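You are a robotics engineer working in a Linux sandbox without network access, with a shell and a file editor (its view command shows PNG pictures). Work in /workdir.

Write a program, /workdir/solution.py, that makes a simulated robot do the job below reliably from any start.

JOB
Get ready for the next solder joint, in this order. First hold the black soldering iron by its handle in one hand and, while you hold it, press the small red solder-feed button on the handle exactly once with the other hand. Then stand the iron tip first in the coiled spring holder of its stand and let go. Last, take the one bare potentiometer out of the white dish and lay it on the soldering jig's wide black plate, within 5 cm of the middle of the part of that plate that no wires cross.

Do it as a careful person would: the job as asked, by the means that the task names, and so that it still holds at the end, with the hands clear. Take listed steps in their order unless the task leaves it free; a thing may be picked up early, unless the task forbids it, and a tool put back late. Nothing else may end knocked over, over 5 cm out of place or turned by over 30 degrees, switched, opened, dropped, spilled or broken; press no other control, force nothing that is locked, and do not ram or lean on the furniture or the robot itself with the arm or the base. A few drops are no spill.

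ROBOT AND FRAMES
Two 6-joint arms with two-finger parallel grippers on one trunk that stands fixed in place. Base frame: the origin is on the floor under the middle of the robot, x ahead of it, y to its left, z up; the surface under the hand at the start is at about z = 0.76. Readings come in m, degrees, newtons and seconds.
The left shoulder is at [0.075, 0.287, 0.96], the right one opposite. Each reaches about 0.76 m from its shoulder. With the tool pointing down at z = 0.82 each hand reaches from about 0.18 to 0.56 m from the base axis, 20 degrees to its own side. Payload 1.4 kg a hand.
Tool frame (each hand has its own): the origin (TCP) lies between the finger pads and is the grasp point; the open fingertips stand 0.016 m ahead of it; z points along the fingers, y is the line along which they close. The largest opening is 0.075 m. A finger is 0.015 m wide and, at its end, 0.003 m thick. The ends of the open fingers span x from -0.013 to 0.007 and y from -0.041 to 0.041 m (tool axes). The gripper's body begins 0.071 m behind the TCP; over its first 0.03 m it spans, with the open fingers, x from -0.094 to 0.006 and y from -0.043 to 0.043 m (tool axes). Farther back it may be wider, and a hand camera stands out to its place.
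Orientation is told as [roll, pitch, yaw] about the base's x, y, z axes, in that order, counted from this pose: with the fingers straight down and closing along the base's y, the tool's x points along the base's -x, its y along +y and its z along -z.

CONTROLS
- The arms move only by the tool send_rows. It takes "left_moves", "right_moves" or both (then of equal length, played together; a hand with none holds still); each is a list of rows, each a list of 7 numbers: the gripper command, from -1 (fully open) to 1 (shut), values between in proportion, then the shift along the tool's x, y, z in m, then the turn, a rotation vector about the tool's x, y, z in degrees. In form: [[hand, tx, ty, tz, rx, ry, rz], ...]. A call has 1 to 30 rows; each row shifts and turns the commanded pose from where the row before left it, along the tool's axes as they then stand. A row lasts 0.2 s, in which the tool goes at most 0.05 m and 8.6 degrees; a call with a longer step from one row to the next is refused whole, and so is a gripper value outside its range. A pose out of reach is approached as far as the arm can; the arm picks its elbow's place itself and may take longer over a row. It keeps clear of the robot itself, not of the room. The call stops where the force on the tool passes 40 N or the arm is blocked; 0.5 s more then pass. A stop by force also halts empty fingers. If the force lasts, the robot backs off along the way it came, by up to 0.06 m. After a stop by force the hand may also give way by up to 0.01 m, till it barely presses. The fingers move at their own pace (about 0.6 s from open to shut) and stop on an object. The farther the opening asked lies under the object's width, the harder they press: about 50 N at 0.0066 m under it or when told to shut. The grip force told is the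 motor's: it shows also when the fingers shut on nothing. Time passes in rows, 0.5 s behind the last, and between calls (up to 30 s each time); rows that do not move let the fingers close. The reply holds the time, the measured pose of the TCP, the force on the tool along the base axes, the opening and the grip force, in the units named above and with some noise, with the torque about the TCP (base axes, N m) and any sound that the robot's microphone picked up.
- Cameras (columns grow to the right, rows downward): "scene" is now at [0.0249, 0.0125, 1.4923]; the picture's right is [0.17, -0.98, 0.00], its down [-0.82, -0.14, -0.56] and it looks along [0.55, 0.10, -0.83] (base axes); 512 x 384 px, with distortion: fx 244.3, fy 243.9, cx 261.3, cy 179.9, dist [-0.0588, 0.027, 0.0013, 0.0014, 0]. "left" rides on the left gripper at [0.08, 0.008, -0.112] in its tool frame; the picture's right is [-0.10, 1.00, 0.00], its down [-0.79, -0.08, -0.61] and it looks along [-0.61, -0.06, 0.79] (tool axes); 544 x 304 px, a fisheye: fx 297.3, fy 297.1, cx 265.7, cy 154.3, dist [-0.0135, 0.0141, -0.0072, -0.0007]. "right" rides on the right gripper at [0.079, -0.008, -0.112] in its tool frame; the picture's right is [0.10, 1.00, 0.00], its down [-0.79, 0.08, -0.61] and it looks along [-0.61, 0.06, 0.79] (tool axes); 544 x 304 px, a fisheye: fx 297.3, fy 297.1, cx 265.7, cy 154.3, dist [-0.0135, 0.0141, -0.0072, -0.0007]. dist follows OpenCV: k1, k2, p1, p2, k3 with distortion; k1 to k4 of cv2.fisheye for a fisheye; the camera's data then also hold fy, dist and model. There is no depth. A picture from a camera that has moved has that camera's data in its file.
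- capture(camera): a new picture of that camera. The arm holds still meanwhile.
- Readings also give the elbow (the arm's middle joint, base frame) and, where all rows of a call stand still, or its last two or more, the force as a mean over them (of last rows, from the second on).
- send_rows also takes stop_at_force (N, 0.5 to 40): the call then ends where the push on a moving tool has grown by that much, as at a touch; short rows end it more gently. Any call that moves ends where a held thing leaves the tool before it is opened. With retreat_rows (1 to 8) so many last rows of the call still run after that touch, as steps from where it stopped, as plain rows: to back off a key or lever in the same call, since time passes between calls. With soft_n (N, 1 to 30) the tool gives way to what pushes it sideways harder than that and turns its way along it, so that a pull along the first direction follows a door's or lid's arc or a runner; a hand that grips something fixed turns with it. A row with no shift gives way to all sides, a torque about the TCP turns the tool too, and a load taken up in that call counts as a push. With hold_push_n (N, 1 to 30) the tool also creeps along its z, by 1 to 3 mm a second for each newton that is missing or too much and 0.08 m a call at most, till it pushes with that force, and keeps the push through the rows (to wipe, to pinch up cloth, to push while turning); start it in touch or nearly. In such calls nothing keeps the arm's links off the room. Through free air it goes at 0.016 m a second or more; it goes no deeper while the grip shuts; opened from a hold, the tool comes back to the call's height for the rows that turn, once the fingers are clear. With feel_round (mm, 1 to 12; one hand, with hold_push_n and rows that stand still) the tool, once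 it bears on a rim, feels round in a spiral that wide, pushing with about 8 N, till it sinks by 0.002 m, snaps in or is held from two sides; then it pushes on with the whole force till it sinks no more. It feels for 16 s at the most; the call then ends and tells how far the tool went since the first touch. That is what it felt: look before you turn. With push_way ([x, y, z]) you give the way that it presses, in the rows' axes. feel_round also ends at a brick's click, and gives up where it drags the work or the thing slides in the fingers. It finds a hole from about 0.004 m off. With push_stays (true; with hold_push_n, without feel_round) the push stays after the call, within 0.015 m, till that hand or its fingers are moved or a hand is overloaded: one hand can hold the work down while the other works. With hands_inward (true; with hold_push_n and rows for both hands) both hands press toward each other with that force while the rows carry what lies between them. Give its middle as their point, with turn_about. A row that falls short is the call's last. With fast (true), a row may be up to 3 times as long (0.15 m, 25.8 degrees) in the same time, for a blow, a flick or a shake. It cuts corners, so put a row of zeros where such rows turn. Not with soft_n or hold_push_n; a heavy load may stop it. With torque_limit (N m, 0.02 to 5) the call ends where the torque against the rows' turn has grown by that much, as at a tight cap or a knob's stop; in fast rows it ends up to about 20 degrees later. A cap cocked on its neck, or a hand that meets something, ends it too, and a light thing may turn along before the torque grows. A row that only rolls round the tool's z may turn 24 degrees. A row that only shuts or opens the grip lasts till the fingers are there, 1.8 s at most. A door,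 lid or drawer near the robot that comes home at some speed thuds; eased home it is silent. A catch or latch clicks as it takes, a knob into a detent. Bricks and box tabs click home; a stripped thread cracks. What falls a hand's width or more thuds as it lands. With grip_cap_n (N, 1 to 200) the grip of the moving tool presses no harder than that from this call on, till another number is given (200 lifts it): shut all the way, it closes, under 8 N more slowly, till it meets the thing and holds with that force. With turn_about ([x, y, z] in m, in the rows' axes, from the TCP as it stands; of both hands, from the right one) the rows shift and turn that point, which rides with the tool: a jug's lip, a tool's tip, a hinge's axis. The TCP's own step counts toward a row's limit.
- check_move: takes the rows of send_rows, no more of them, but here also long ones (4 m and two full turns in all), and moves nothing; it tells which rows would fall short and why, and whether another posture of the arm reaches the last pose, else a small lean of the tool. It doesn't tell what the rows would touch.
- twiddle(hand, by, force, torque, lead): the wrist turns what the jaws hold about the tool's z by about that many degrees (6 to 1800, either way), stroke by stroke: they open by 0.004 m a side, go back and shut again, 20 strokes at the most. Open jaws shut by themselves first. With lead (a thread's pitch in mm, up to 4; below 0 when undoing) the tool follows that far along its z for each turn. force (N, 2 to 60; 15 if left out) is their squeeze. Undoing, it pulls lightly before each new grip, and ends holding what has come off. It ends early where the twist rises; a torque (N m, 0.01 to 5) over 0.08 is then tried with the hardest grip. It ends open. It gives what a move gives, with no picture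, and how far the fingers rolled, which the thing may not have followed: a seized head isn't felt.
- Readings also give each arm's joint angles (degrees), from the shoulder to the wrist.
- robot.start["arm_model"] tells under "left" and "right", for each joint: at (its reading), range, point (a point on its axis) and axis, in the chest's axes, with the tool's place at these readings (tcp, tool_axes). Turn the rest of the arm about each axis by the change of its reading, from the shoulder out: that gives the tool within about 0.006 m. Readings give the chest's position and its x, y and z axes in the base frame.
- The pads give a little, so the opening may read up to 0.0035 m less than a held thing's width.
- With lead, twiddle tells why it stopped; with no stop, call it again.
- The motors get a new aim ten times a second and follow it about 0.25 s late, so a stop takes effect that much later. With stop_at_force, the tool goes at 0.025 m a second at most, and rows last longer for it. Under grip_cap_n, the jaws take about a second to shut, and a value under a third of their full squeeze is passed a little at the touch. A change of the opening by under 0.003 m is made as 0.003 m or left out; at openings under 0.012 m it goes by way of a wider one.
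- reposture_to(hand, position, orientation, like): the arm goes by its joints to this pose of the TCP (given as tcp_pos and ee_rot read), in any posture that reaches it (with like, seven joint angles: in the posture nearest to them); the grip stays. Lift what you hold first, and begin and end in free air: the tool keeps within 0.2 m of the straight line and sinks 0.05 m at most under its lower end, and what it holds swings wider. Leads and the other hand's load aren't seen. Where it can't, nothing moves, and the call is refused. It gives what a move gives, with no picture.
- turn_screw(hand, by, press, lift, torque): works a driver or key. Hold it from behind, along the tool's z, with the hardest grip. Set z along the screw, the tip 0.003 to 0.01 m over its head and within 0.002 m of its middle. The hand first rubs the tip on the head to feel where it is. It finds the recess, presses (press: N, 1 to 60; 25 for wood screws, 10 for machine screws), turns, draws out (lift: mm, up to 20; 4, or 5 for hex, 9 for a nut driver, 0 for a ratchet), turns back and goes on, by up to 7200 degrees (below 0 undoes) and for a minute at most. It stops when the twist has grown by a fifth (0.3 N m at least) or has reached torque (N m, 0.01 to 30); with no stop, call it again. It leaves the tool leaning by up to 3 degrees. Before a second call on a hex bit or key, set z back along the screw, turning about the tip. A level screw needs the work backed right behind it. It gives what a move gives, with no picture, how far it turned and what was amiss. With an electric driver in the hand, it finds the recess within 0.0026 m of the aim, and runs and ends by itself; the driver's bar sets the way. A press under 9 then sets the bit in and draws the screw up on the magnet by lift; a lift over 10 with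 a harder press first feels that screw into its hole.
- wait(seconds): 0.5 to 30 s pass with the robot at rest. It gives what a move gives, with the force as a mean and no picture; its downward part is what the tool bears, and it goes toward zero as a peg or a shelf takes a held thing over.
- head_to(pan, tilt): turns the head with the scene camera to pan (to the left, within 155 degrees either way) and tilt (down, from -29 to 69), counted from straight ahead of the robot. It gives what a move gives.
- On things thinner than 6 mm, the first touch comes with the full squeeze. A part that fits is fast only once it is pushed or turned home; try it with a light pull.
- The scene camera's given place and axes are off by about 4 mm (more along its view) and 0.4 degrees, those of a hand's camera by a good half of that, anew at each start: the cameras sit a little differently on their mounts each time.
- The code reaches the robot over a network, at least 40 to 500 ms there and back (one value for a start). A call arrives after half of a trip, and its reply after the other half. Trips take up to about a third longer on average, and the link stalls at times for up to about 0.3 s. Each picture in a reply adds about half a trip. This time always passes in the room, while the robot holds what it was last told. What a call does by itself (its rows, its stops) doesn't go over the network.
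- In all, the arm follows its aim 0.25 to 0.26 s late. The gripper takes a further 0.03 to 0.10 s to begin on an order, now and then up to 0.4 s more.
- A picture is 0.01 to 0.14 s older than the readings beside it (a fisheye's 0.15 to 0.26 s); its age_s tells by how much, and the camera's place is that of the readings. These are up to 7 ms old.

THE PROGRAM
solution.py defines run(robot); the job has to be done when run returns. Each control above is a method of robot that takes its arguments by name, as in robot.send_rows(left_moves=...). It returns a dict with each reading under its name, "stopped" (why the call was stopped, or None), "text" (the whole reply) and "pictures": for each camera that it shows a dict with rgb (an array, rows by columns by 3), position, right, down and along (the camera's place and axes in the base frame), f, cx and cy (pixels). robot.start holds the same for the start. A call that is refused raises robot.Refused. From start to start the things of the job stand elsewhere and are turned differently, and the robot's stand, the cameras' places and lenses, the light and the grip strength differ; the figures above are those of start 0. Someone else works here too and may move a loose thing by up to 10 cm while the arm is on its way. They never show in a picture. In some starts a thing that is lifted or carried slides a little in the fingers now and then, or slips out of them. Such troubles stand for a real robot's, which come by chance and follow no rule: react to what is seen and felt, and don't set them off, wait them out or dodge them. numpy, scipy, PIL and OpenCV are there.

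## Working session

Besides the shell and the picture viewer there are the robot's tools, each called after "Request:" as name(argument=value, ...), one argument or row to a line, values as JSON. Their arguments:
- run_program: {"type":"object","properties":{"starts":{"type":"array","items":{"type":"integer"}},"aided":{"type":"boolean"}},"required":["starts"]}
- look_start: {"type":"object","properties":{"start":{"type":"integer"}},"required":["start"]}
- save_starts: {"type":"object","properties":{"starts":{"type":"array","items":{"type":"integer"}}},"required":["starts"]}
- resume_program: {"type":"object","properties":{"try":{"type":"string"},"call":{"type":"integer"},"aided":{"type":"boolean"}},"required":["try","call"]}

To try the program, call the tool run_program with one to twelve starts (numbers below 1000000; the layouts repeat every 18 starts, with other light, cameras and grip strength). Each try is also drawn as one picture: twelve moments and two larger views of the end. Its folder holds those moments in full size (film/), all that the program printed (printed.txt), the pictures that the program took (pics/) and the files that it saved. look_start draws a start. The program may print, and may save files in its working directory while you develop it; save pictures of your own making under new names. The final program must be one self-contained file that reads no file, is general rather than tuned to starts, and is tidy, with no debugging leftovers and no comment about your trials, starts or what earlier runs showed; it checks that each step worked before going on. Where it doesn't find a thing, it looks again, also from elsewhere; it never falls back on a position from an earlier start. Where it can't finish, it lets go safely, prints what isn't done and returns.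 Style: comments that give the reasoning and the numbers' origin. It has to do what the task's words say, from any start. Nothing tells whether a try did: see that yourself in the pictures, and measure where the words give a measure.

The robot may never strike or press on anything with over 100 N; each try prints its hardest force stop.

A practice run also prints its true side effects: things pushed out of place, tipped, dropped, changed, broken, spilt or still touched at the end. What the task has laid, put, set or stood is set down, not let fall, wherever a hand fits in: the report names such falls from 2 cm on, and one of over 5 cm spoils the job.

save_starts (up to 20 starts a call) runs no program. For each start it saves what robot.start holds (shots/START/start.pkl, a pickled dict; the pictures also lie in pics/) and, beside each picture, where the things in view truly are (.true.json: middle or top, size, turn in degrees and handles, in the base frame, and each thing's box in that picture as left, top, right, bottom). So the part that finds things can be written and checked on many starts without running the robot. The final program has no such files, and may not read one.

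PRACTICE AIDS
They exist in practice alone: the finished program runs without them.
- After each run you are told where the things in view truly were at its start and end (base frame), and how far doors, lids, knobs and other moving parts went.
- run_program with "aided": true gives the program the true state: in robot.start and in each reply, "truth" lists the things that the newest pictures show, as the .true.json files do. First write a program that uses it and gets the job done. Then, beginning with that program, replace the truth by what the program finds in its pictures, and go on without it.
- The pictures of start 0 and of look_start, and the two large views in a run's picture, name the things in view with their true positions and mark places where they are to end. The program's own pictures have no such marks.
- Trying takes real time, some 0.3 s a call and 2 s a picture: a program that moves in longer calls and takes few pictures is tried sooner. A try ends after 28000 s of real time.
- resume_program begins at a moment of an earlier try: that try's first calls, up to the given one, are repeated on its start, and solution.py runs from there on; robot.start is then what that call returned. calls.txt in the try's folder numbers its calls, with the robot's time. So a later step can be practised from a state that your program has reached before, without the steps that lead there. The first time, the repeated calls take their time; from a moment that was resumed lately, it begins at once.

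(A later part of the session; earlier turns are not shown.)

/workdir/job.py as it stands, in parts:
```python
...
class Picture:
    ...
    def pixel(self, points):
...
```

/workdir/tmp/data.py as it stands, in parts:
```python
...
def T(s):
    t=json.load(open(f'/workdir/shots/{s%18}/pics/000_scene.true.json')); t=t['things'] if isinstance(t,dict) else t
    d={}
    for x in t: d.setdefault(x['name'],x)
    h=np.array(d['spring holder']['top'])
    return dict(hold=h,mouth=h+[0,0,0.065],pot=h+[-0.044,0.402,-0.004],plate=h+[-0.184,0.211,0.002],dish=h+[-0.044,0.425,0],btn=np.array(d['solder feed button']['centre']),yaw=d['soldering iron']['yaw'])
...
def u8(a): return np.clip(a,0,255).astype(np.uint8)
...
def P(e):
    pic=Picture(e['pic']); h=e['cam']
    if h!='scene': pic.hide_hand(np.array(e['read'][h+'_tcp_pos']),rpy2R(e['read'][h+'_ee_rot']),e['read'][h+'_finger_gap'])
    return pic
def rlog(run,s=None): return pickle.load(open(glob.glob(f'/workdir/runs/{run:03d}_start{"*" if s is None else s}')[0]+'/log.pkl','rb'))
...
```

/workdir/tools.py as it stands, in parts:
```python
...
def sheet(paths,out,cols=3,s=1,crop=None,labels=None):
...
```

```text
truly, at the start (base frame, m): soldering iron middle [0.377, -0.256, 0.771], turned 86.0 degrees; solder feed button middle [0.381, -0.256, 0.782], slid to -0.0 (shut 0.0, open 0.002); spring holder top [0.564, -0.166, 0.777], turned -90.0 degrees; jig-held potentiometer middle [0.52, 0.236, 0.773], turned -90.0 degrees; black jig plate top [0.38, 0.045, 0.779], turned -95.0 degrees; short paper sheet middle [0.387, -0.208, 0.76], its own corners [[0.311, -0.126, 0.76], [0.297, -0.266, 0.76], [0.461, -0.284, 0.76], [0.479, -0.156, 0.76]], 100% lying open; jig-held potentiometer middle [0.345, -0.002, 0.772],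 turned -95.0 degrees; potentiometer shaft middle [0.344, -0.015, 0.77], turned to 150.0 degrees (shut 0.0, open 300.0); jig-held potentiometer middle [0.361, -0.004, 0.772], turned -95.0 degrees; potentiometer shaft middle [0.36, -0.016, 0.77], turned to 150.0 degrees (shut 0.0, open 300.0); pen cap middle [0.457, -0.202, 0.763], turned 95.0 degrees; jig-held potentiometer middle [0.376, -0.005, 0.772], turned -95.0 degrees; lead plug middle [0.377, 0.106, 0.763], turned to -0.2 degrees (shut 0.0, open 100.0); potentiometer shaft middle [0.375, -0.017, 0.77], turned to 150.0 degrees (shut 0.0, open 300.0); lead wire middle [0.374, 0.13, 0.762], turned to 0.0 degrees (shut 0.0, open 100.0); jig-held potentiometer middle [0.392, -0.006, 0.772], turned -95.0 degrees
truly, at the end (base frame, m): soldering iron middle [0.578, -0.159, 0.886], turned -153.0 degrees; solder feed button middle [0.566, -0.158, 0.889], slid to -0.0 (shut 0.0, open 0.002); spring holder top [0.564, -0.166, 0.777], turned -90.0 degrees; jig-held potentiometer middle [0.401, 0.052, 0.787], turned -87.0 degrees; black jig plate top [0.38, 0.045, 0.779], turned -95.0 degrees; lead dish middle [0.405, 0.59, 0.773], turned -90.0 degrees; solder feed tube middle [0.532, -0.399, 0.811]; kitchen scale tare button middle [0.349, 0.72, 0.779], slid to -0.0 (shut 0.0, open 0.002); cream card sheet middle [0.454, 0.312, 0.76], its own corners [[0.314, 0.502, 0.76], [0.31, 0.132, 0.76], [0.593, 0.122, 0.761], [0.597, 0.492, 0.76]], 100% lying open; iron cable middle [0.541, -0.326, 0.841]; red wire end middle [0.364, 0.21, 0.762], turned to -0.0 degrees (shut 0.0, open 40.0); yellow wire end middle [0.367, 0.21, 0.762], turned to 0.0 degrees (shut 0.0, open 40.0); short paper sheet middle [0.387, -0.208, 0.76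], its own corners [[0.311, -0.126, 0.76], [0.298, -0.267, 0.76], [0.462, -0.284, 0.76], [0.48, -0.156, 0.76]], 100% lying open; heat dial middle [0.57, -0.516, 0.795], turned to 162.0 degrees (shut 0.0, open 270.0); wire lead middle [0.366, 0.205, 0.762], turned 95.0 degrees; packing tape roll middle [0.513, -0.274, 0.797], turned -90.0 degrees
truly, parts that move: solder feed button slides from 0 (shut) to 2 (open) mm: -0 at the start, -0 to 1.7 on the way, -0 at the end; potentiometer shaft turns from 0 (shut) to 300 (open) degrees: 150 at the start, 150 to 150 on the way, 150 at the end; potentiometer shaft turns from 0 (shut) to 300 (open) degrees: 150 at the start, 150 to 150 on the way, 150 at the end; lead plug turns from 0 (shut) to 100 (open) degrees: -0.2 at the start, -0.5 to -0 on the way, 0 at the end; potentiometer shaft turns from 0 (shut) to 300 (open) degrees: 150 at the start, 150 to 150 on the way, 150 at the end; lead wire turns from 0 (shut) to 100 (open) degrees: 0 at the start, 0 to 0 on the way, 0 at the end; lead plug turns from 0 (shut) to 100 (open) degrees: -0 at the start, -0 to -0 on the way, -0 at the end; lead plug turns from 0 (shut) to 100 (open) degrees: -0 at the start, -0 to -0 on the way, -0 at the end
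While pressing the iron's button and standing it in its coil: the right hand was stopped: stopped in row 4 (right hand): the held thing left the tool; the commanded pose is now the measured one.

start 64: the program ran to its end; ended at 194 s after 171 calls; force stops 0; side effects: tip sponge was pushed out of place; picture: runs/036_start64/film.png
truly, at the start (base frame, m): soldering iron middle [0.301, -0.248, 0.771], turned 76.0 degrees; solder feed button middle [0.305, -0.248, 0.782], slid to -0.0 (shut 0.0, open 0.002); spring holder top [0.514, -0.166, 0.777], turned -90.0 degrees; jig-held potentiometer middle [0.47, 0.236, 0.773], turned -90.0 degrees; black jig plate top [0.33, 0.045, 0.779], turned -95.0 degrees; jig-held potentiometer middle [0.295, -0.002, 0.772], turned -95.0 degrees; jig-held potentiometer middle [0.311, -0.004, 0.772], turned -95.0 degrees; potentiometer shaft middle [0.294, -0.014, 0.77], turned to 150.0 degrees (shut 0.0, open 300.0); potentiometer shaft middle [0.31, -0.016, 0.77], turned to 150.0 degrees (shut 0.0, open 300.0); jig-held potentiometer middle [0.326, -0.005, 0.772], turned -95.0 degrees; short paper sheet middle [0.337, -0.208, 0.76], its own corners [[0.261, -0.126, 0.76], [0.247, -0.266, 0.761], [0.411, -0.284, 0.76], [0.429, -0.156, 0.76]], 100% lying open; potentiometer shaft middle [0.325, -0.017, 0.77], turned to 150.0 degrees (shut 0.0, open 300.0); jig-held potentiometer middle [0.342, -0.006, 0.772], turned -95.0 degrees; packing tape roll middle [0.463, -0.274, 0.797], turned -90.0 degrees; potentiometer shaft middle [0.341, -0.019, 0.77], turned to 150.0 degrees (shut 0.0, open 300.0); jig-held potentiometer middle [0.357, -0.008, 0.772], turned -95.0 degrees
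truly, at the end (base frame, m): soldering iron middle [0.536, -0.169, 0.886], turned 178.0 degrees; solder feed button middle [0.525, -0.163, 0.889], slid to -0.0 (shut 0.0, open 0.002); spring holder top [0.52, -0.168, 0.777], turned -88.0 degrees; jig-held potentiometer middle [0.346, 0.037, 0.787], turned -72.0 degrees; black jig plate top [0.329, 0.045, 0.779], turned -95.0 degrees; lead plug middle [0.291, 0.622, 0.766], turned to -0.0 degrees (shut 0.0, open 100.0); lead dish middle [0.355, 0.59, 0.773], turned -90.0 degrees; iron cable middle [0.475, -0.345, 0.85]; solder feed tube middle [0.486, -0.4, 0.809]; cream card sheet middle [0.404, 0.312, 0.76], its own corners [[0.264, 0.502, 0.76], [0.26, 0.132, 0.76], [0.543, 0.122, 0.761], [0.547, 0.492, 0.76]], 100% lying open; heat dial middle [0.52, -0.516, 0.795], turned to 162.0 degrees (shut 0.0, open 270.0); packing tape roll middle [0.463, -0.274, 0.797], turned -90.0 degrees; spare solder spool middle [0.52, -0.445, 0.775], turned -90.0 degrees; feed dial middle [0.52, -0.565, 0.795], turned to 90.0 degrees (shut 0.0, open 270.0); red wire end middle [0.314, 0.21, 0.762], turned to -0.0 degrees (shut 0.0, open 40.0); station power switch middle [0.527, -0.616, 0.835], turned to -13.0 degrees (shut -13.0, open 13.0)
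truly, parts that move: solder feed button slides from 0 (shut) to 2 (open) mm: -0 at the start, -0 to 2 on the way, -0 at the end; potentiometer shaft turns from 0 (shut) to 300 (open) degrees: 150 at the start, 150 to 150 on the way, 150 at the end; potentiometer shaft turns from 0 (shut) to 300 (open) degrees: 150 at the start, 150 to 150 on the way, 150 at the end; potentiometer shaft turns from 0 (shut) to 300 (open) degrees: 150 at the start, 150 to 150 on the way, 150 at the end; potentiometer shaft turns from 0 (shut) to 300 (open) degrees: 150 at the start, 150 to 150 on the way, 150 at the end; lead plug turns from 0 (shut) to 100 (open) degrees: -0 at the start, -0 to -0 on the way, -0 at the end; lead plug turns from 0 (shut) to 100 (open) degrees: -0 at the start, -0 to -0 on the way, -0 at the end; lead wire turns from 0 (shut) to 100 (open) degrees: -0 at the start, -0 to -0 on the way, -0 at the end

start 65: the program ran to its end; ended at 235 s after 170 calls; force stops 0; side effects: none; picture: runs/036_start65/film.png
truly, at the start (base frame, m): soldering iron middle [0.29, -0.169, 0.771], turned 105.0 degrees; solder feed button middle [0.294, -0.168, 0.782], slid to -0.0 (shut 0.0, open 0.002); spring holder top [0.514, -0.066, 0.777], turned -90.0 degrees; jig-held potentiometer middle [0.47, 0.336, 0.773], turned -90.0 degrees; black jig plate top [0.33, 0.145, 0.779], turned -95.0 degrees; jig-held potentiometer middle [0.311, 0.097, 0.772], turned -95.0 degrees; jig-held potentiometer middle [0.326, 0.095, 0.772], turned -95.0 degrees; jig-held potentiometer middle [0.295, 0.098, 0.772], turned -95.0 degrees; jig-held potentiometer middle [0.342, 0.094, 0.772], turned -95.0 degrees; potentiometer shaft middle [0.31, 0.084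, 0.77], turned to 150.0 degrees (shut 0.0, open 300.0); potentiometer shaft middle [0.325, 0.083, 0.77], turned to 150.0 degrees (shut 0.0, open 300.0); potentiometer shaft middle [0.294, 0.086, 0.77], turned to 150.0 degrees (shut 0.0, open 300.0); jig-held potentiometer middle [0.357, 0.092, 0.772], turned -95.0 degrees; potentiometer shaft middle [0.341, 0.082, 0.77], turned to 150.0 degrees (shut 0.0, open 300.0); potentiometer shaft middle [0.356, 0.08, 0.77], turned to 150.0 degrees (shut 0.0, open 300.0); soldering jig middle [0.369, 0.096, 0.77], turned -95.0 degrees
truly, at the end (base frame, m): soldering iron middle [0.53, -0.064, 0.887], turned -178.0 degrees; solder feed button middle [0.518, -0.061, 0.889], slid to -0.0 (shut 0.0, open 0.002); spring holder top [0.514, -0.066, 0.777], turned -90.0 degrees; jig-held potentiometer middle [0.349, 0.147, 0.787], turned -91.0 degrees; black jig plate top [0.329, 0.146, 0.779], turned -95.0 degrees; red wire end middle [0.314, 0.31, 0.762], turned to -0.0 degrees (shut 0.0, open 40.0); yellow wire end middle [0.317, 0.31, 0.762], turned to 0.0 degrees (shut 0.0, open 40.0); cream card sheet middle [0.404, 0.412, 0.76], its own corners [[0.264, 0.602, 0.76], [0.26, 0.232, 0.76], [0.543, 0.222, 0.761], [0.547, 0.592, 0.76]], 100% lying open; wire lead middle [0.316, 0.305, 0.762], turned 95.0 degrees; wire lead middle [0.385, 0.327, 0.763], turned -71.0 degrees; wire lead middle [0.39, 0.325, 0.762], turned -73.0 degrees; red wire end middle [0.388, 0.322, 0.764], turned to -0.3 degrees (shut 0.0, open 40.0); yellow wire end middle [0.387, 0.322, 0.762], turned to -0.7 degrees (shut 0.0, open 40.0); lead plug middle [0.291, 0.672, 0.766], turned to -0.0 degrees (shut 0.0, open 100.0); wire lead middle [0.399,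 0.321, 0.762], turned -65.0 degrees; lead wire middle [0.32, 0.27, 0.762], turned to 0.0 degrees (shut 0.0, open 100.0)
truly, parts that move: solder feed button slides from 0 (shut) to 2 (open) mm: -0 at the start, -0 to 1.6 on the way, -0 at the end; potentiometer shaft turns from 0 (shut) to 300 (open) degrees: 150 at the start, 150 to 150 on the way, 150 at the end; potentiometer shaft turns from 0 (shut) to 300 (open) degrees: 150 at the start, 150 to 150 on the way, 150 at the end; potentiometer shaft turns from 0 (shut) to 300 (open) degrees: 150 at the start, 150 to 150 on the way, 150 at the end; potentiometer shaft turns from 0 (shut) to 300 (open) degrees: 150 at the start, 150 to 150 on the way, 150 at the end; potentiometer shaft turns from 0 (shut) to 300 (open) degrees: 150 at the start, 150 to 150 on the way, 150 at the end; lead plug turns from 0 (shut) to 100 (open) degrees: 0 at the start, 0 to 0 on the way, 0 at the end; lead plug turns from 0 (shut) to 100 (open) degrees: -0 at the start, -0 to -0 on the way, -0 at the end
```

```bash
cd /workdir; cp solution.py tmp/old/solution_036.py; for s in 54 55 56 57 58 59 60 61 62 63 64 65; do echo "== $s"; grep -h ' step \|clicks' runs/036_start$s/dev.txt | awk '{ if ($4=="step") printf "%s/%s%s ", $5,$6,($7>0?"*"$7:""); else print " -> "$0}'; done
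```

```text
== 54
23.3/21.4 24.8/22.5 26.3/22.7 27.8/22.8 29.3/23 30.8/23.2 32.3/23.6 33.8/23.6 35.3/24.5*1 36.8/24.8*1 38.3/25.5*1 39.8/25.2*1  -> [c104 p26 t146.3] clicks 1
== 55
22.9/19.8 24.4/21.3 25.9/23.9 27.4/25 28.9/25.4 30.4/25.7 31.9/25.7 33.4/25.9 34.9/26.3 36.4/26.5 37.9/26.5 39.4/26.7*1 40.9/26.9*1 42.4/27.1*1 43.9/27.3*1  -> [c76 p19 t83.5] clicks 1
== 56
23/19.7 24.5/21.6 26/21.4 27.5/21.8 29/21.6 30.5/22 32/23.1*1 33.5/23.3*1 35/23.6*1 36.5/23.1*1  -> [c64 p15 t74.1] clicks 1
== 57
19.6/18.9 21.1/20.4 22.6/20.2 24.1/20.5 25.6/20.6 27.1/20.9 28.6/20.8 30.1/20.9 31.6/21.5 33.1/22 34.6/22.1 36.1/22 37.6/21.9 39.1/22.2 40.6/22.3 42.1/22.5 43.6/22.7 45.1/22.8 46.6/22.9 48.1/23.1 49.6/23.2 51.1/23.3 52.6/23.3 54.1/23.4 55.6/23.2 57.1/23.1 58.6/23.2  -> [c82 p16 t87.0] clicks 0
22.4/19.4 23.9/20.9 25.4/22.5 26.9/22.9 28.4/22.9 29.9/23.1 31.4/23.8 32.9/24.2*1 34.4/24*1 35.9/24.7*1 37.4/24.8*1  -> [c119 p24 t136.7] clicks 1
== 58
23.3/20.6 24.8/21.6 26.3/22.7 27.8/23.7 29.3/23.7 30.8/23.6 32.3/24.5*1 33.8/24.5*1 35.3/24.6*1 36.8/25.3*1  -> [c85 p27 t99.3] clicks 1
== 59
22.2/19.9 23.7/19.9 25.2/20.7 26.7/21.4 28.2/23.1 29.7/23.9 31.2/23.7 32.7/23.7 34.2/24 35.7/24 37.2/24 38.7/24.4*1 40.2/25.5*1 41.7/25.1*1 43.2/25.7*1  -> [c70 p16 t86.8] clicks 1
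== 60
21.7/18.7 23.2/22.3 24.7/23.6 26.2/23.5 27.7/23.4 29.2/23.9 30.7/24.9 32.2/24.5 33.7/24.1 35.2/24.5*2 36.7/25.4*2 38.2/25.7*2 39.7/25.7*2  -> [c67 p15 t100.5] clicks 2
== 61
25.3/22.6 26.8/24.8 28.3/26.2 29.8/28.1 31.3/28.5 32.8/28.5 34.3/28.9 35.8/28.8 37.3/29.2 38.8/29.4 40.3/29.8 41.8/30 43.3/30.3*1 44.8/30.4*1 46.3/30.6*1 47.8/30.9*1  -> [c83 p23 t95.6] clicks 1
== 62
22.1/21.8 23.6/23 25.1/23.4 26.6/23.5 28.1/23.9 29.6/24.3 31.1/24.3 32.6/24.3 34.1/24.4 35.6/25.2*1 37.1/25.2*1 38.6/25.6*1 40.1/25.6*1  -> [c75 p19 t90.1] clicks 1
== 63
20.9/16.8 22.4/18.9 23.9/19.2 25.4/19.2 26.9/19.6 28.4/19.3 29.9/19.6 31.4/19.5 32.9/19.8 34.4/20.1 35.9/21*1 37.4/20.8*1 38.9/21*1 40.4/21.6*1  -> [c134 p40 t133.0] clicks 1
== 64
21.6/16.7 23.1/18.3 24.6/19.9 26.1/21.7 27.6/21.7 29.1/22.1 30.6/22.7 32.1/23.1*1 33.6/23.2*1 35.1/23.3*1 36.6/23.6*1  -> [c79 p23 t80.0] clicks 1
== 65
22.2/18.2 23.7/20.5 25.2/23 26.7/24.1 28.2/24 29.7/24.2 31.2/24.2 32.7/24.5 34.2/25.5*1 35.7/25.7*1 37.2/25.7*1 38.7/25.8*1  -> [c66 p15 t88.3] clicks 1
```

```bash
cd /workdir && for s in 56 57 64; do echo "== $s"; grep -v ' step ' runs/036_start$s/dev.txt | cut -c1-170 | grep -v 'specks\|stage'; done
```

```text
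== 56
[c4 p1 t5.7] head iron [ 0.3135 -0.2975  0.784 ] 67.97
[c8 p3 t10.4] look iron [ 0.3166 -0.3022  0.784 ] 62.95
[c12 p5 t13.8] hover iron [ 0.3209 -0.3112  0.784 ] 64.19
[c26 p5 t27.6] creep [21.5 18.8 17.4 14.8 12.3 10.1  7.3  5.4  3.   1.6  1.4  1.3]
[c29 p7 t28.9] before grip 0.04568 -0.004842
[c30 p7 t30.2] gap 0.0248
[c32 p7 t32.5] press at [ 0.35   -0.3524  0.91  ] 70 0.2413
[c37 p9 t36.6] in hand [0.0463 0.0035 0.0011] button [ 0.3687 -0.3114  0.9187]
[c43 p11 t48.1] left sees [ 0.368  -0.3083  0.9133] [ 0.3313 -0.8014 -0.4979]
[c50 p15 t53.3] hover [ 0.1053  0.1235 28.2073] share 0.1964
[c60 p15 t68.6]   *  ['heard: click']
[c64 p15 t74.1] clicks 1
[c69 p16 t85.8] post [ 0.4506 -0.1007  0.9508] [ 43.1757  39.5565  64.4969  36.5407  77.5691 -14.6936]
[c77 p21 t95.7] upright [ -1.4079   0.1821 125.4523 -23.3222  54.5143  -7.222 ] [ -1.4068  15.5072 137.6002 -50.7933  54.5176  -7.2243]
[c85 p24 t106.9] measure [14.9 -8.4  0. ] [0.5 2.9 0. ] 0.03457 match [0.84 0.68] [0.0403 0.0525]
[c91 p27 t111.3] measure [-5.2  6.3  0. ] [ 1.8 -1.9  0. ] 0.03136 match [0.85 0.77] [0.0291 0.0128]
[c97 p30 t115.1] measure [ 2.2 -5.5  0. ] [-2.5  4.3  0. ] 0.02604 match [0.86 0.76] [0.0252 0.014 ]
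[c103 p33 t119.2] measure [-4.   6.2  0. ] [ 1.5 -2.9  0. ] 0.02221 match [0.84 0.79] [0.0207 0.0091]
[c109 p36 t123.0] measure [ 1.4 -2.   0. ] [-1.6  2.7  0. ] 0.0274 match [0.85 0.8 ] [0.0261 0.0145]
[c115 p39 t127.1] measure [-4.6  5.7  0. ] [0.1 0.1 0. ] 0.0268 match [0.84 0.76] [0.0227 0.0136]
[c117 p39 t129.6] While pressing the iron's button and standing it in its coil: the iron's tip didn't come over the coil's mouth.
[c124 p40 t145.1] post [ 0.4507 -0.1006  0.9508] [ 43.1602  39.5683  64.4772  36.5485  77.5692 -14.6935]
[c132 p45 t154.7] upright [ -1.4033   0.2208 125.3871 -23.294   54.5037  -7.2249] [ -1.4022  15.5235 137.5392 -50.747   54.5069  -7.2271]
[c141 p48 t167.2] measure [ 7.5 -1.9  0. ] [ 3.4 -1.5  0. ] 0.03305 match [0.83 0.76] [0.0385 0.036 ]
[c147 p51 t171.8] measure [ 0.7 -3.   0. ] [-0.2  1.9  0. ] 0.02713 match [0.82 0.75] [0.0273 0.0263]
[c152 p54 t174.8] measure [1.  0.1 0. ] [-1.8  3.4  0. ] 0.02882 match [0.81 0.66] [0.0259 0.0036]
[c157 p57 t180.5] measure [0.4 5.2 0. ] [-0.6 -1.6  0. ] -0.02245 match [0.81 0.74] [-0.0244 -0.0252]
[c159 p57 t185.0] short 0.001264 [-1.8, 0.8, 3.2]
[c164 p58 t193.7] stands -0.006183 -2.996 -0.066 0.67541033
[c166 p59 t200.1] head pot [0.4664 0.1856 0.773 ]
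[c170 p61 t207.9] plate share 0.02268 1.0
[c195 p69 t230.0] creep [12.7 11.3 10.2  7.7  5.6  3.7  1.5  1.4  1.2]
[c196 p69 t232.4] gap 0.0144
[c197 p69 t233.3] gap 0.014
[c201 p70 t240.5] over plate [ 0.3382 -0.0003  0.779 ] [0.3426 0.0003 0.8242] 0.014
[c204 p72 t241.8] plate share 0.9891 0.69187146
[c216 p72 t253.2] creep [20.  18.1 16.1 13.9 11.7  9.7  7.5  5.3  3.3  1.6  1.5  1.3]
[c221 p73 t261.9] laid [ 0.3372 -0.0002  0.779 ] [(array([ 0.3545, -0.0263,  0.787 ]), np.float32(0.26635423)), (array([ 0.3444, -0.0067,  0.787 ]), np.float32(0.2654273)
[c221 p73 t261.9] END
== 57
[c4 p1 t4.6] head iron [ 0.3426 -0.2659  0.784 ] 113.9
[c10 p4 t9.7] look iron [ 0.3533 -0.2678  0.784 ] 111.2
[c14 p6 t12.6] hover iron [ 0.3485 -0.2747  0.784 ] 114.3
[c26 p6 t23.4] creep [19.6 17.3 14.5 12.1 10.   8.   5.9  3.4  1.4  0.9  0.4]
[c29 p8 t24.5] before grip 0.04807 -0.004852
[c30 p8 t26.0] gap 0.0248
[c32 p8 t28.1] press at [ 0.3664 -0.3176  0.91  ] 80 0
[c37 p10 t32.2] in hand [ 0.0484 -0.0009  0.0014] button [ 0.3749 -0.2705  0.9205]
[c43 p12 t42.9] left sees [ 0.3671 -0.2766  0.9237] [ 0.4294 -0.7828 -0.4504]
[c51 p16 t47.7] hover [ 0.0534 -1.0741 26.5978] share 0.211
[c82 p16 t87.0] clicks 0
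[c82 p16 t87.0] While pressing the iron's button and standing it in its coil: the button didn't click.
[c85 p16 t96.7] press at [ 0.3664 -0.3176  0.91  ] 80 0
[c90 p18 t100.1] in hand [ 0.0488 -0.0014  0.0015] button [ 0.3753 -0.2703  0.9196]
[c96 p20 t111.0] left sees [ 0.3681 -0.2762  0.9229] [ 0.4364 -0.7835 -0.4423]
[c104 p24 t115.8] hover [-0.1789 -2.9143 31.061 ] share 0.2486
[c115 p24 t131.7]   *  ['heard: click']
[c119 p24 t136.7] clicks 1
[c124 p25 t148.0] post [ 0.4899 -0.0095  0.9743] [ 31.004   34.9591  65.9365  43.7716  67.6718 -28.192 ]
[c134 p31 t157.4] upright [  4.6866  11.629  112.2116 -21.753   56.0055  -6.8243] [  4.6868  24.3722 123.4728 -45.7565  56.0059  -6.825 ]
[c143 p34 t168.2] measure [8.5 5.1 0. ] [ 3.2 -1.5  0. ] 0.01623 match [0.85 0.84] [0.0175 0.0365]
[c149 p37 t172.4] measure [-0.3 -0.6  0. ] [-0.5  1.4  0. ] 0.02759 match [0.84 0.85] [0.0266 0.029 ]
[c154 p40 t177.6] measure [2.7 4.5 0. ] [-0.3 -2.1  0. ] -0.01861 match [0.85 0.85] [-0.0196 -0.0103]
[c156 p40 t181.9] short 0.0009561 [-0.2, -0.3, 0.9]
[c161 p41 t190.2] stands -0.003281 -6.894 -0.06673 0.8627586
[c163 p42 t195.7] head pot [0.5193 0.2345 0.773 ]
[c169 p45 t204.2] plate share 0.03592 1.0
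[c196 p55 t223.9] creep [9.  8.3 8.3 6.1 3.7 3.3 2.6]
[c197 p55 t225.9] gap 0.0146
[c198 p55 t227.2] gap 0.014
[c202 p56 t234.0] over plate [0.385 0.048 0.779] [0.3868 0.051  0.8192] 0.014
[c205 p58 t235.2] plate share 0.9701 0.6332703
[c221 p58 t247.8] creep [21.2 21.2 20.9 20.3 17.9 15.6 14.  11.7  9.   6.   4.8  2.4  1.3 -0.9 -1.  -1.3]
[c226 p59 t255.9] laid [0.385 0.044 0.779] [(array([0.3968, 0.0506, 0.787 ]), np.float32(0.5984839)), (array([0.4101, 0.0158, 0.787 ]), np.float32(0.2764779))]
[c226 p59 t255.9] END
== 64
[c4 p1 t5.1] head iron [ 0.3023 -0.2495  0.784 ] 77.43
[c8 p3 t9.6] look iron [ 0.3062 -0.2491  0.784 ] 80.39
[c12 p5 t12.8] hover iron [ 0.2981 -0.2533  0.784 ] 82.4
[c23 p5 t23.5] creep [15.4 13.9 11.8  8.5  6.6  4.3  2.3  0.7  0.4 -0.2]
[c26 p7 t24.8] before grip 0.04658 -0.001318
[c27 p7 t26.1] gap 0.0245
[c29 p7 t28.4] press at [ 0.35   -0.2979  0.91  ] 80 0
[c34 p9 t32.5] in hand [0.0482 0.0009 0.0014] button [ 0.358  -0.2517  0.9198]
[c40 p11 t43.1] left sees [ 0.3684 -0.2459  0.9227] [ 0.533  -0.7341 -0.4208]
[c48 p15 t49.0] hover [-2.4123 -4.0252 32.1225] share 0
[c56 p19 t54.0] hover [ 0.9789  1.1836 23.1409] share 0.001416
[c64 p23 t58.9] hover [ 0.5564 -1.1355 28.1657] share 0.8739
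[c75 p23 t74.7]   *  ['heard: click']
[c79 p23 t80.0] clicks 1
[c84 p24 t90.9] post [ 0.4697 -0.0728  0.9391] [ 38.3971  40.1312  65.7106  37.1534  70.9133 -23.4588]
[c94 p30 t101.1] upright [  4.7574   1.0085 124.1882 -23.2537  57.0713  -6.5536] [  4.7581  15.9268 136.385  -50.3671  57.0729  -6.555 ]
[c102 p33 t112.3] measure [-3.7  7.1  0. ] [ 1.7 -3.8  0. ] 0.03769 match [0.84 0.9 ] [0.0372 0.0301]
[c107 p36 t115.2] measure [-4.8  1.3  0. ] [ 1.2 -0.7  0. ] 0.02224 match [0.83 0.91] [0.0215 0.017 ]
[c112 p39 t120.5] measure [0.6 5.8 0. ] [ 3.5 -4.6  0. ] -0.03149 match [0.82 0.89] [-0.0329 -0.0176]
[c114 p39 t124.5] short 0.01082 [-4.7, -1.9, 6.2]
[c119 p40 t132.9] stands -0.0006132 -3.207 -0.06415 0.8174152
[c121 p41 t138.9] head pot [0.4728 0.2289 0.773 ]
[c125 p43 t146.7] plate share 0.03592 1.0
[c146 p49 t164.4] creep [12.1 10.5  8.3  7.5  5.6  3.2  0.6  0.4  0.3]
[c147 p49 t166.0] gap 0.0152
[c148 p49 t167.3] gap 0.0146
[c152 p50 t174.2] over plate [0.3412 0.0438 0.779 ] [0.3435 0.0449 0.8257] 0.0146
[c155 p52 t175.6] plate share 1 0.6994329
[c166 p52 t185.5] creep [18.7 15.1 13.5 11.6  8.9  8.2  5.   3.1  1.   0.8  0.6]
[c171 p53 t193.8] laid [0.3403 0.0439 0.779 ] [(array([0.3483, 0.0312, 0.787 ]), np.float32(0.42743194))]
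[c171 p53 t193.8] END
```

View /workdir/runs/036_start64/film.png

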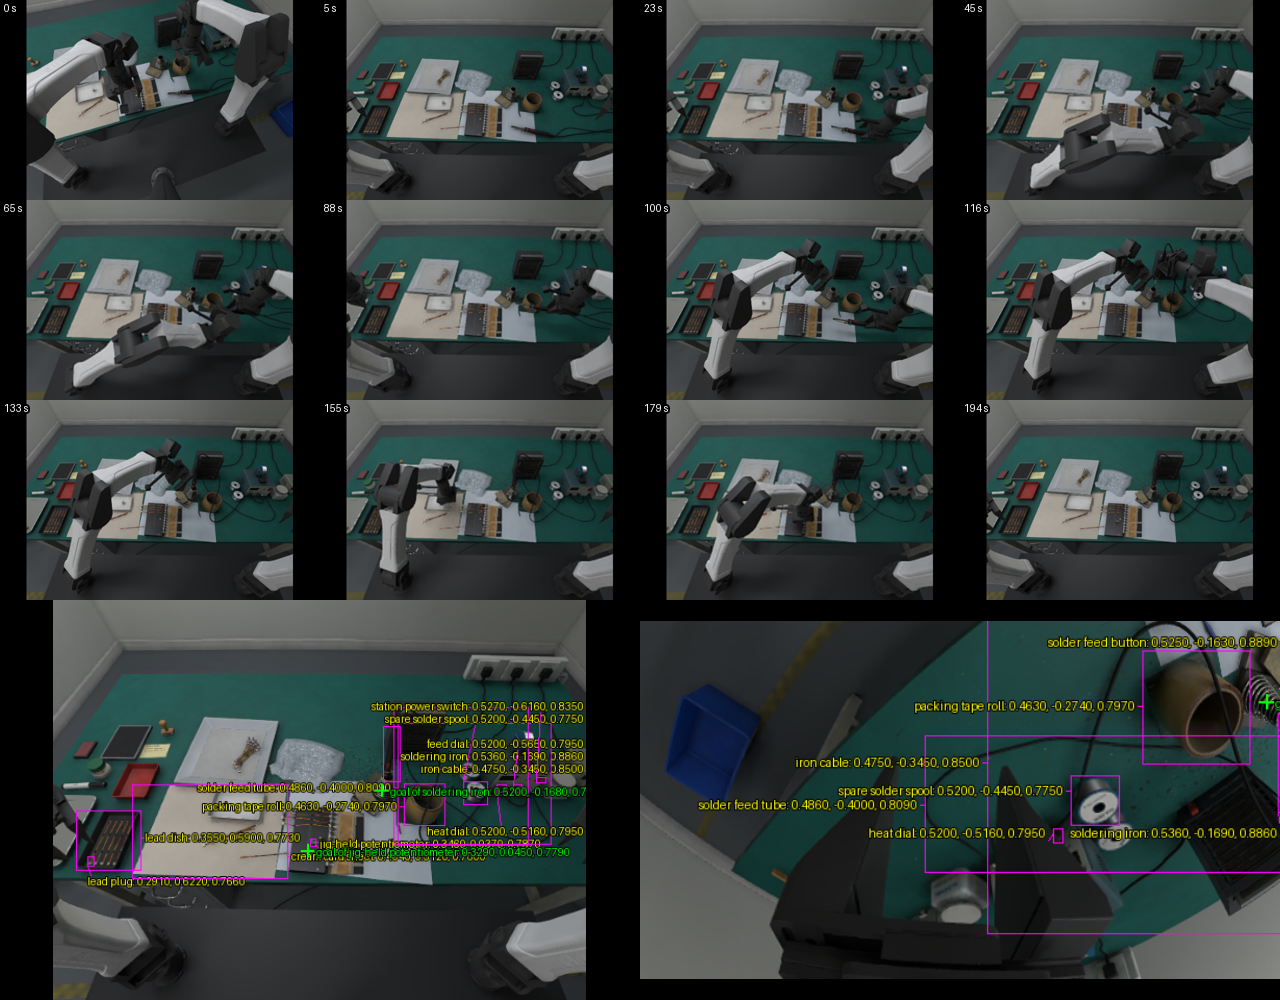

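```bash
cd /workdir && cat tmp/vl.py tmp/vw.py; sed -n 1,60p tmp/data.py; ls runs/036_start64/film; sed -n 100,120p runs/036_start64/calls.txt
```

```text
from data import *
import sys
M=rlog(int(sys.argv[1])); cam=sys.argv[2]
A=[u8((e['pic']['rgb']/255.)**0.5*300) for e in M if e['cam']==cam]; lab=[e['tag'] for e in M if e['cam']==cam]
sheet(A,'a.png',int(sys.argv[3]),1,None,lab)
from data import *
import sys
M=rlog(int(sys.argv[1])); A=[];B=[];lab=[]
for e in M:
    if e['cam']=='scene':
        p=P(e); c=p.pixel(T(int(sys.argv[2]))['mouth']+[-0.02,-0.05,0.13]).astype(int)
        a=cv2.resize(e['pic']['rgb'][c[1]-45:c[1]+45,c[0]-45:c[0]+45].astype(np.float32),None,fx=5,fy=5,interpolation=cv2.INTER_LANCZOS4)
        A.append(u8((np.clip(a,0,255)/np.percentile(a,90))**0.6*255)); lab.append(e['tag'])
    elif e['cam']=='right': B.append(u8((e['pic']['rgb'][:,20:470]/255.)**0.5*300))
sheet(A+B,'a.png',len(A),1,None,lab*2)
import sys,json,pickle,glob; sys.path.insert(0,'/workdir')
from job import *
from tools import sheet
np.set_printoptions(precision=3,suppress=True,linewidth=170)
SS=[1,2,3,4,5,6,7,9,11,13,15,17]
L={s:pickle.load(open(f'/workdir/runs/008_start{s}/log.pkl','rb')) for s in SS}
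def T(s):
    t=json.load(open(f'/workdir/shots/{s%18}/pics/000_scene.true.json')); t=t['things'] if isinstance(t,dict) else t
    d={}
    for x in t: d.setdefault(x['name'],x)
    h=np.array(d['spring holder']['top'])
    return dict(hold=h,mouth=h+[0,0,0.065],pot=h+[-0.044,0.402,-0.004],plate=h+[-0.184,0.211,0.002],dish=h+[-0.044,0.425,0],btn=np.array(d['solder feed button']['centre']),yaw=d['soldering iron']['yaw'])
def load(path):
    d=json.load(open(path[:-4]+'.json')); d['rgb']=cv2.imread(path)[...,::-1].copy(); return Picture(d)
def pics(run,s=None):
    d=glob.glob(f'/workdir/runs/{run:03d}_start{"*" if s is None else s}')[0]
    return sorted(glob.glob(d+'/pics/*.png'))
def u8(a): return np.clip(a,0,255).astype(np.uint8)
from lib import rpy2R
def P(e):
    pic=Picture(e['pic']); h=e['cam']
    if h!='scene': pic.hide_hand(np.array(e['read'][h+'_tcp_pos']),rpy2R(e['read'][h+'_ee_rot']),e['read'][h+'_finger_gap'])
    return pic
def rlog(run,s=None): return pickle.load(open(glob.glob(f'/workdir/runs/{run:03d}_start{"*" if s is None else s}')[0]+'/log.pkl','rb'))
def show(run,s,idx,out='/workdir/tmp/a.png',cols=3,scale=1,crop=None):
    M=rlog(run,s); sheet([M[i]['pic']['rgb'] for i in idx],out,cols,scale,crop,[f"{i} {M[i]['cam']} {M[i]['tag']}" for i in idx])
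00_0s.png
01_5s.png
02_23s.png
03_45s.png
04_65s.png
05_88s.png
06_100s.png
07_116s.png
08_133s.png
09_155s.png
10_179s.png
11_194s.png
100 112.3 s wait
101 112.4 s capture
102 112.8 s capture
103 113.9 s send_rows
104 114.0 s capture
105 115.2 s wait
106 115.3 s capture
107 115.6 s capture
108 119.2 s send_rows
109 119.3 s capture
110 120.5 s wait
111 120.6 s capture
112 120.9 s capture
113 122.5 s send_rows
114 124.5 s send_rows
115 125.5 s send_rows
116 127.5 s send_rows
117 128.9 s send_rows
118 132.9 s send_rows
119 133.0 s capture
120 138.9 s send_rows
```

```bash
cd /workdir/tmp && python - <<'EOF'
from data import *
M=rlog(36,64); A=[];lab=[]
for i,e in enumerate(M):
    if i>=24 and i<=42 and e['cam'] in('scene','left'):
        p=P(e); c=p.pixel(T(64)['hold']+[-0.01,0.02,0.03]).astype(int); r=32 if e['cam']=='scene' else 95
        im=cv2.copyMakeBorder(e['pic']['rgb'],200,200,200,200,cv2.BORDER_CONSTANT); c=c+200
        a=cv2.resize(im[c[1]-r:c[1]+r,c[0]-r:c[0]+r].astype(np.float32),(320,320),interpolation=cv2.INTER_CUBIC)
        A.append(u8((np.clip(a,0,255)/np.percentile(a,97))**0.7*255)); lab.append(f"{i} {e['cam']} {e['tag']}")
sheet(A,'a.png',5,1,None,lab)
EOF
```

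```text
(no output)
```

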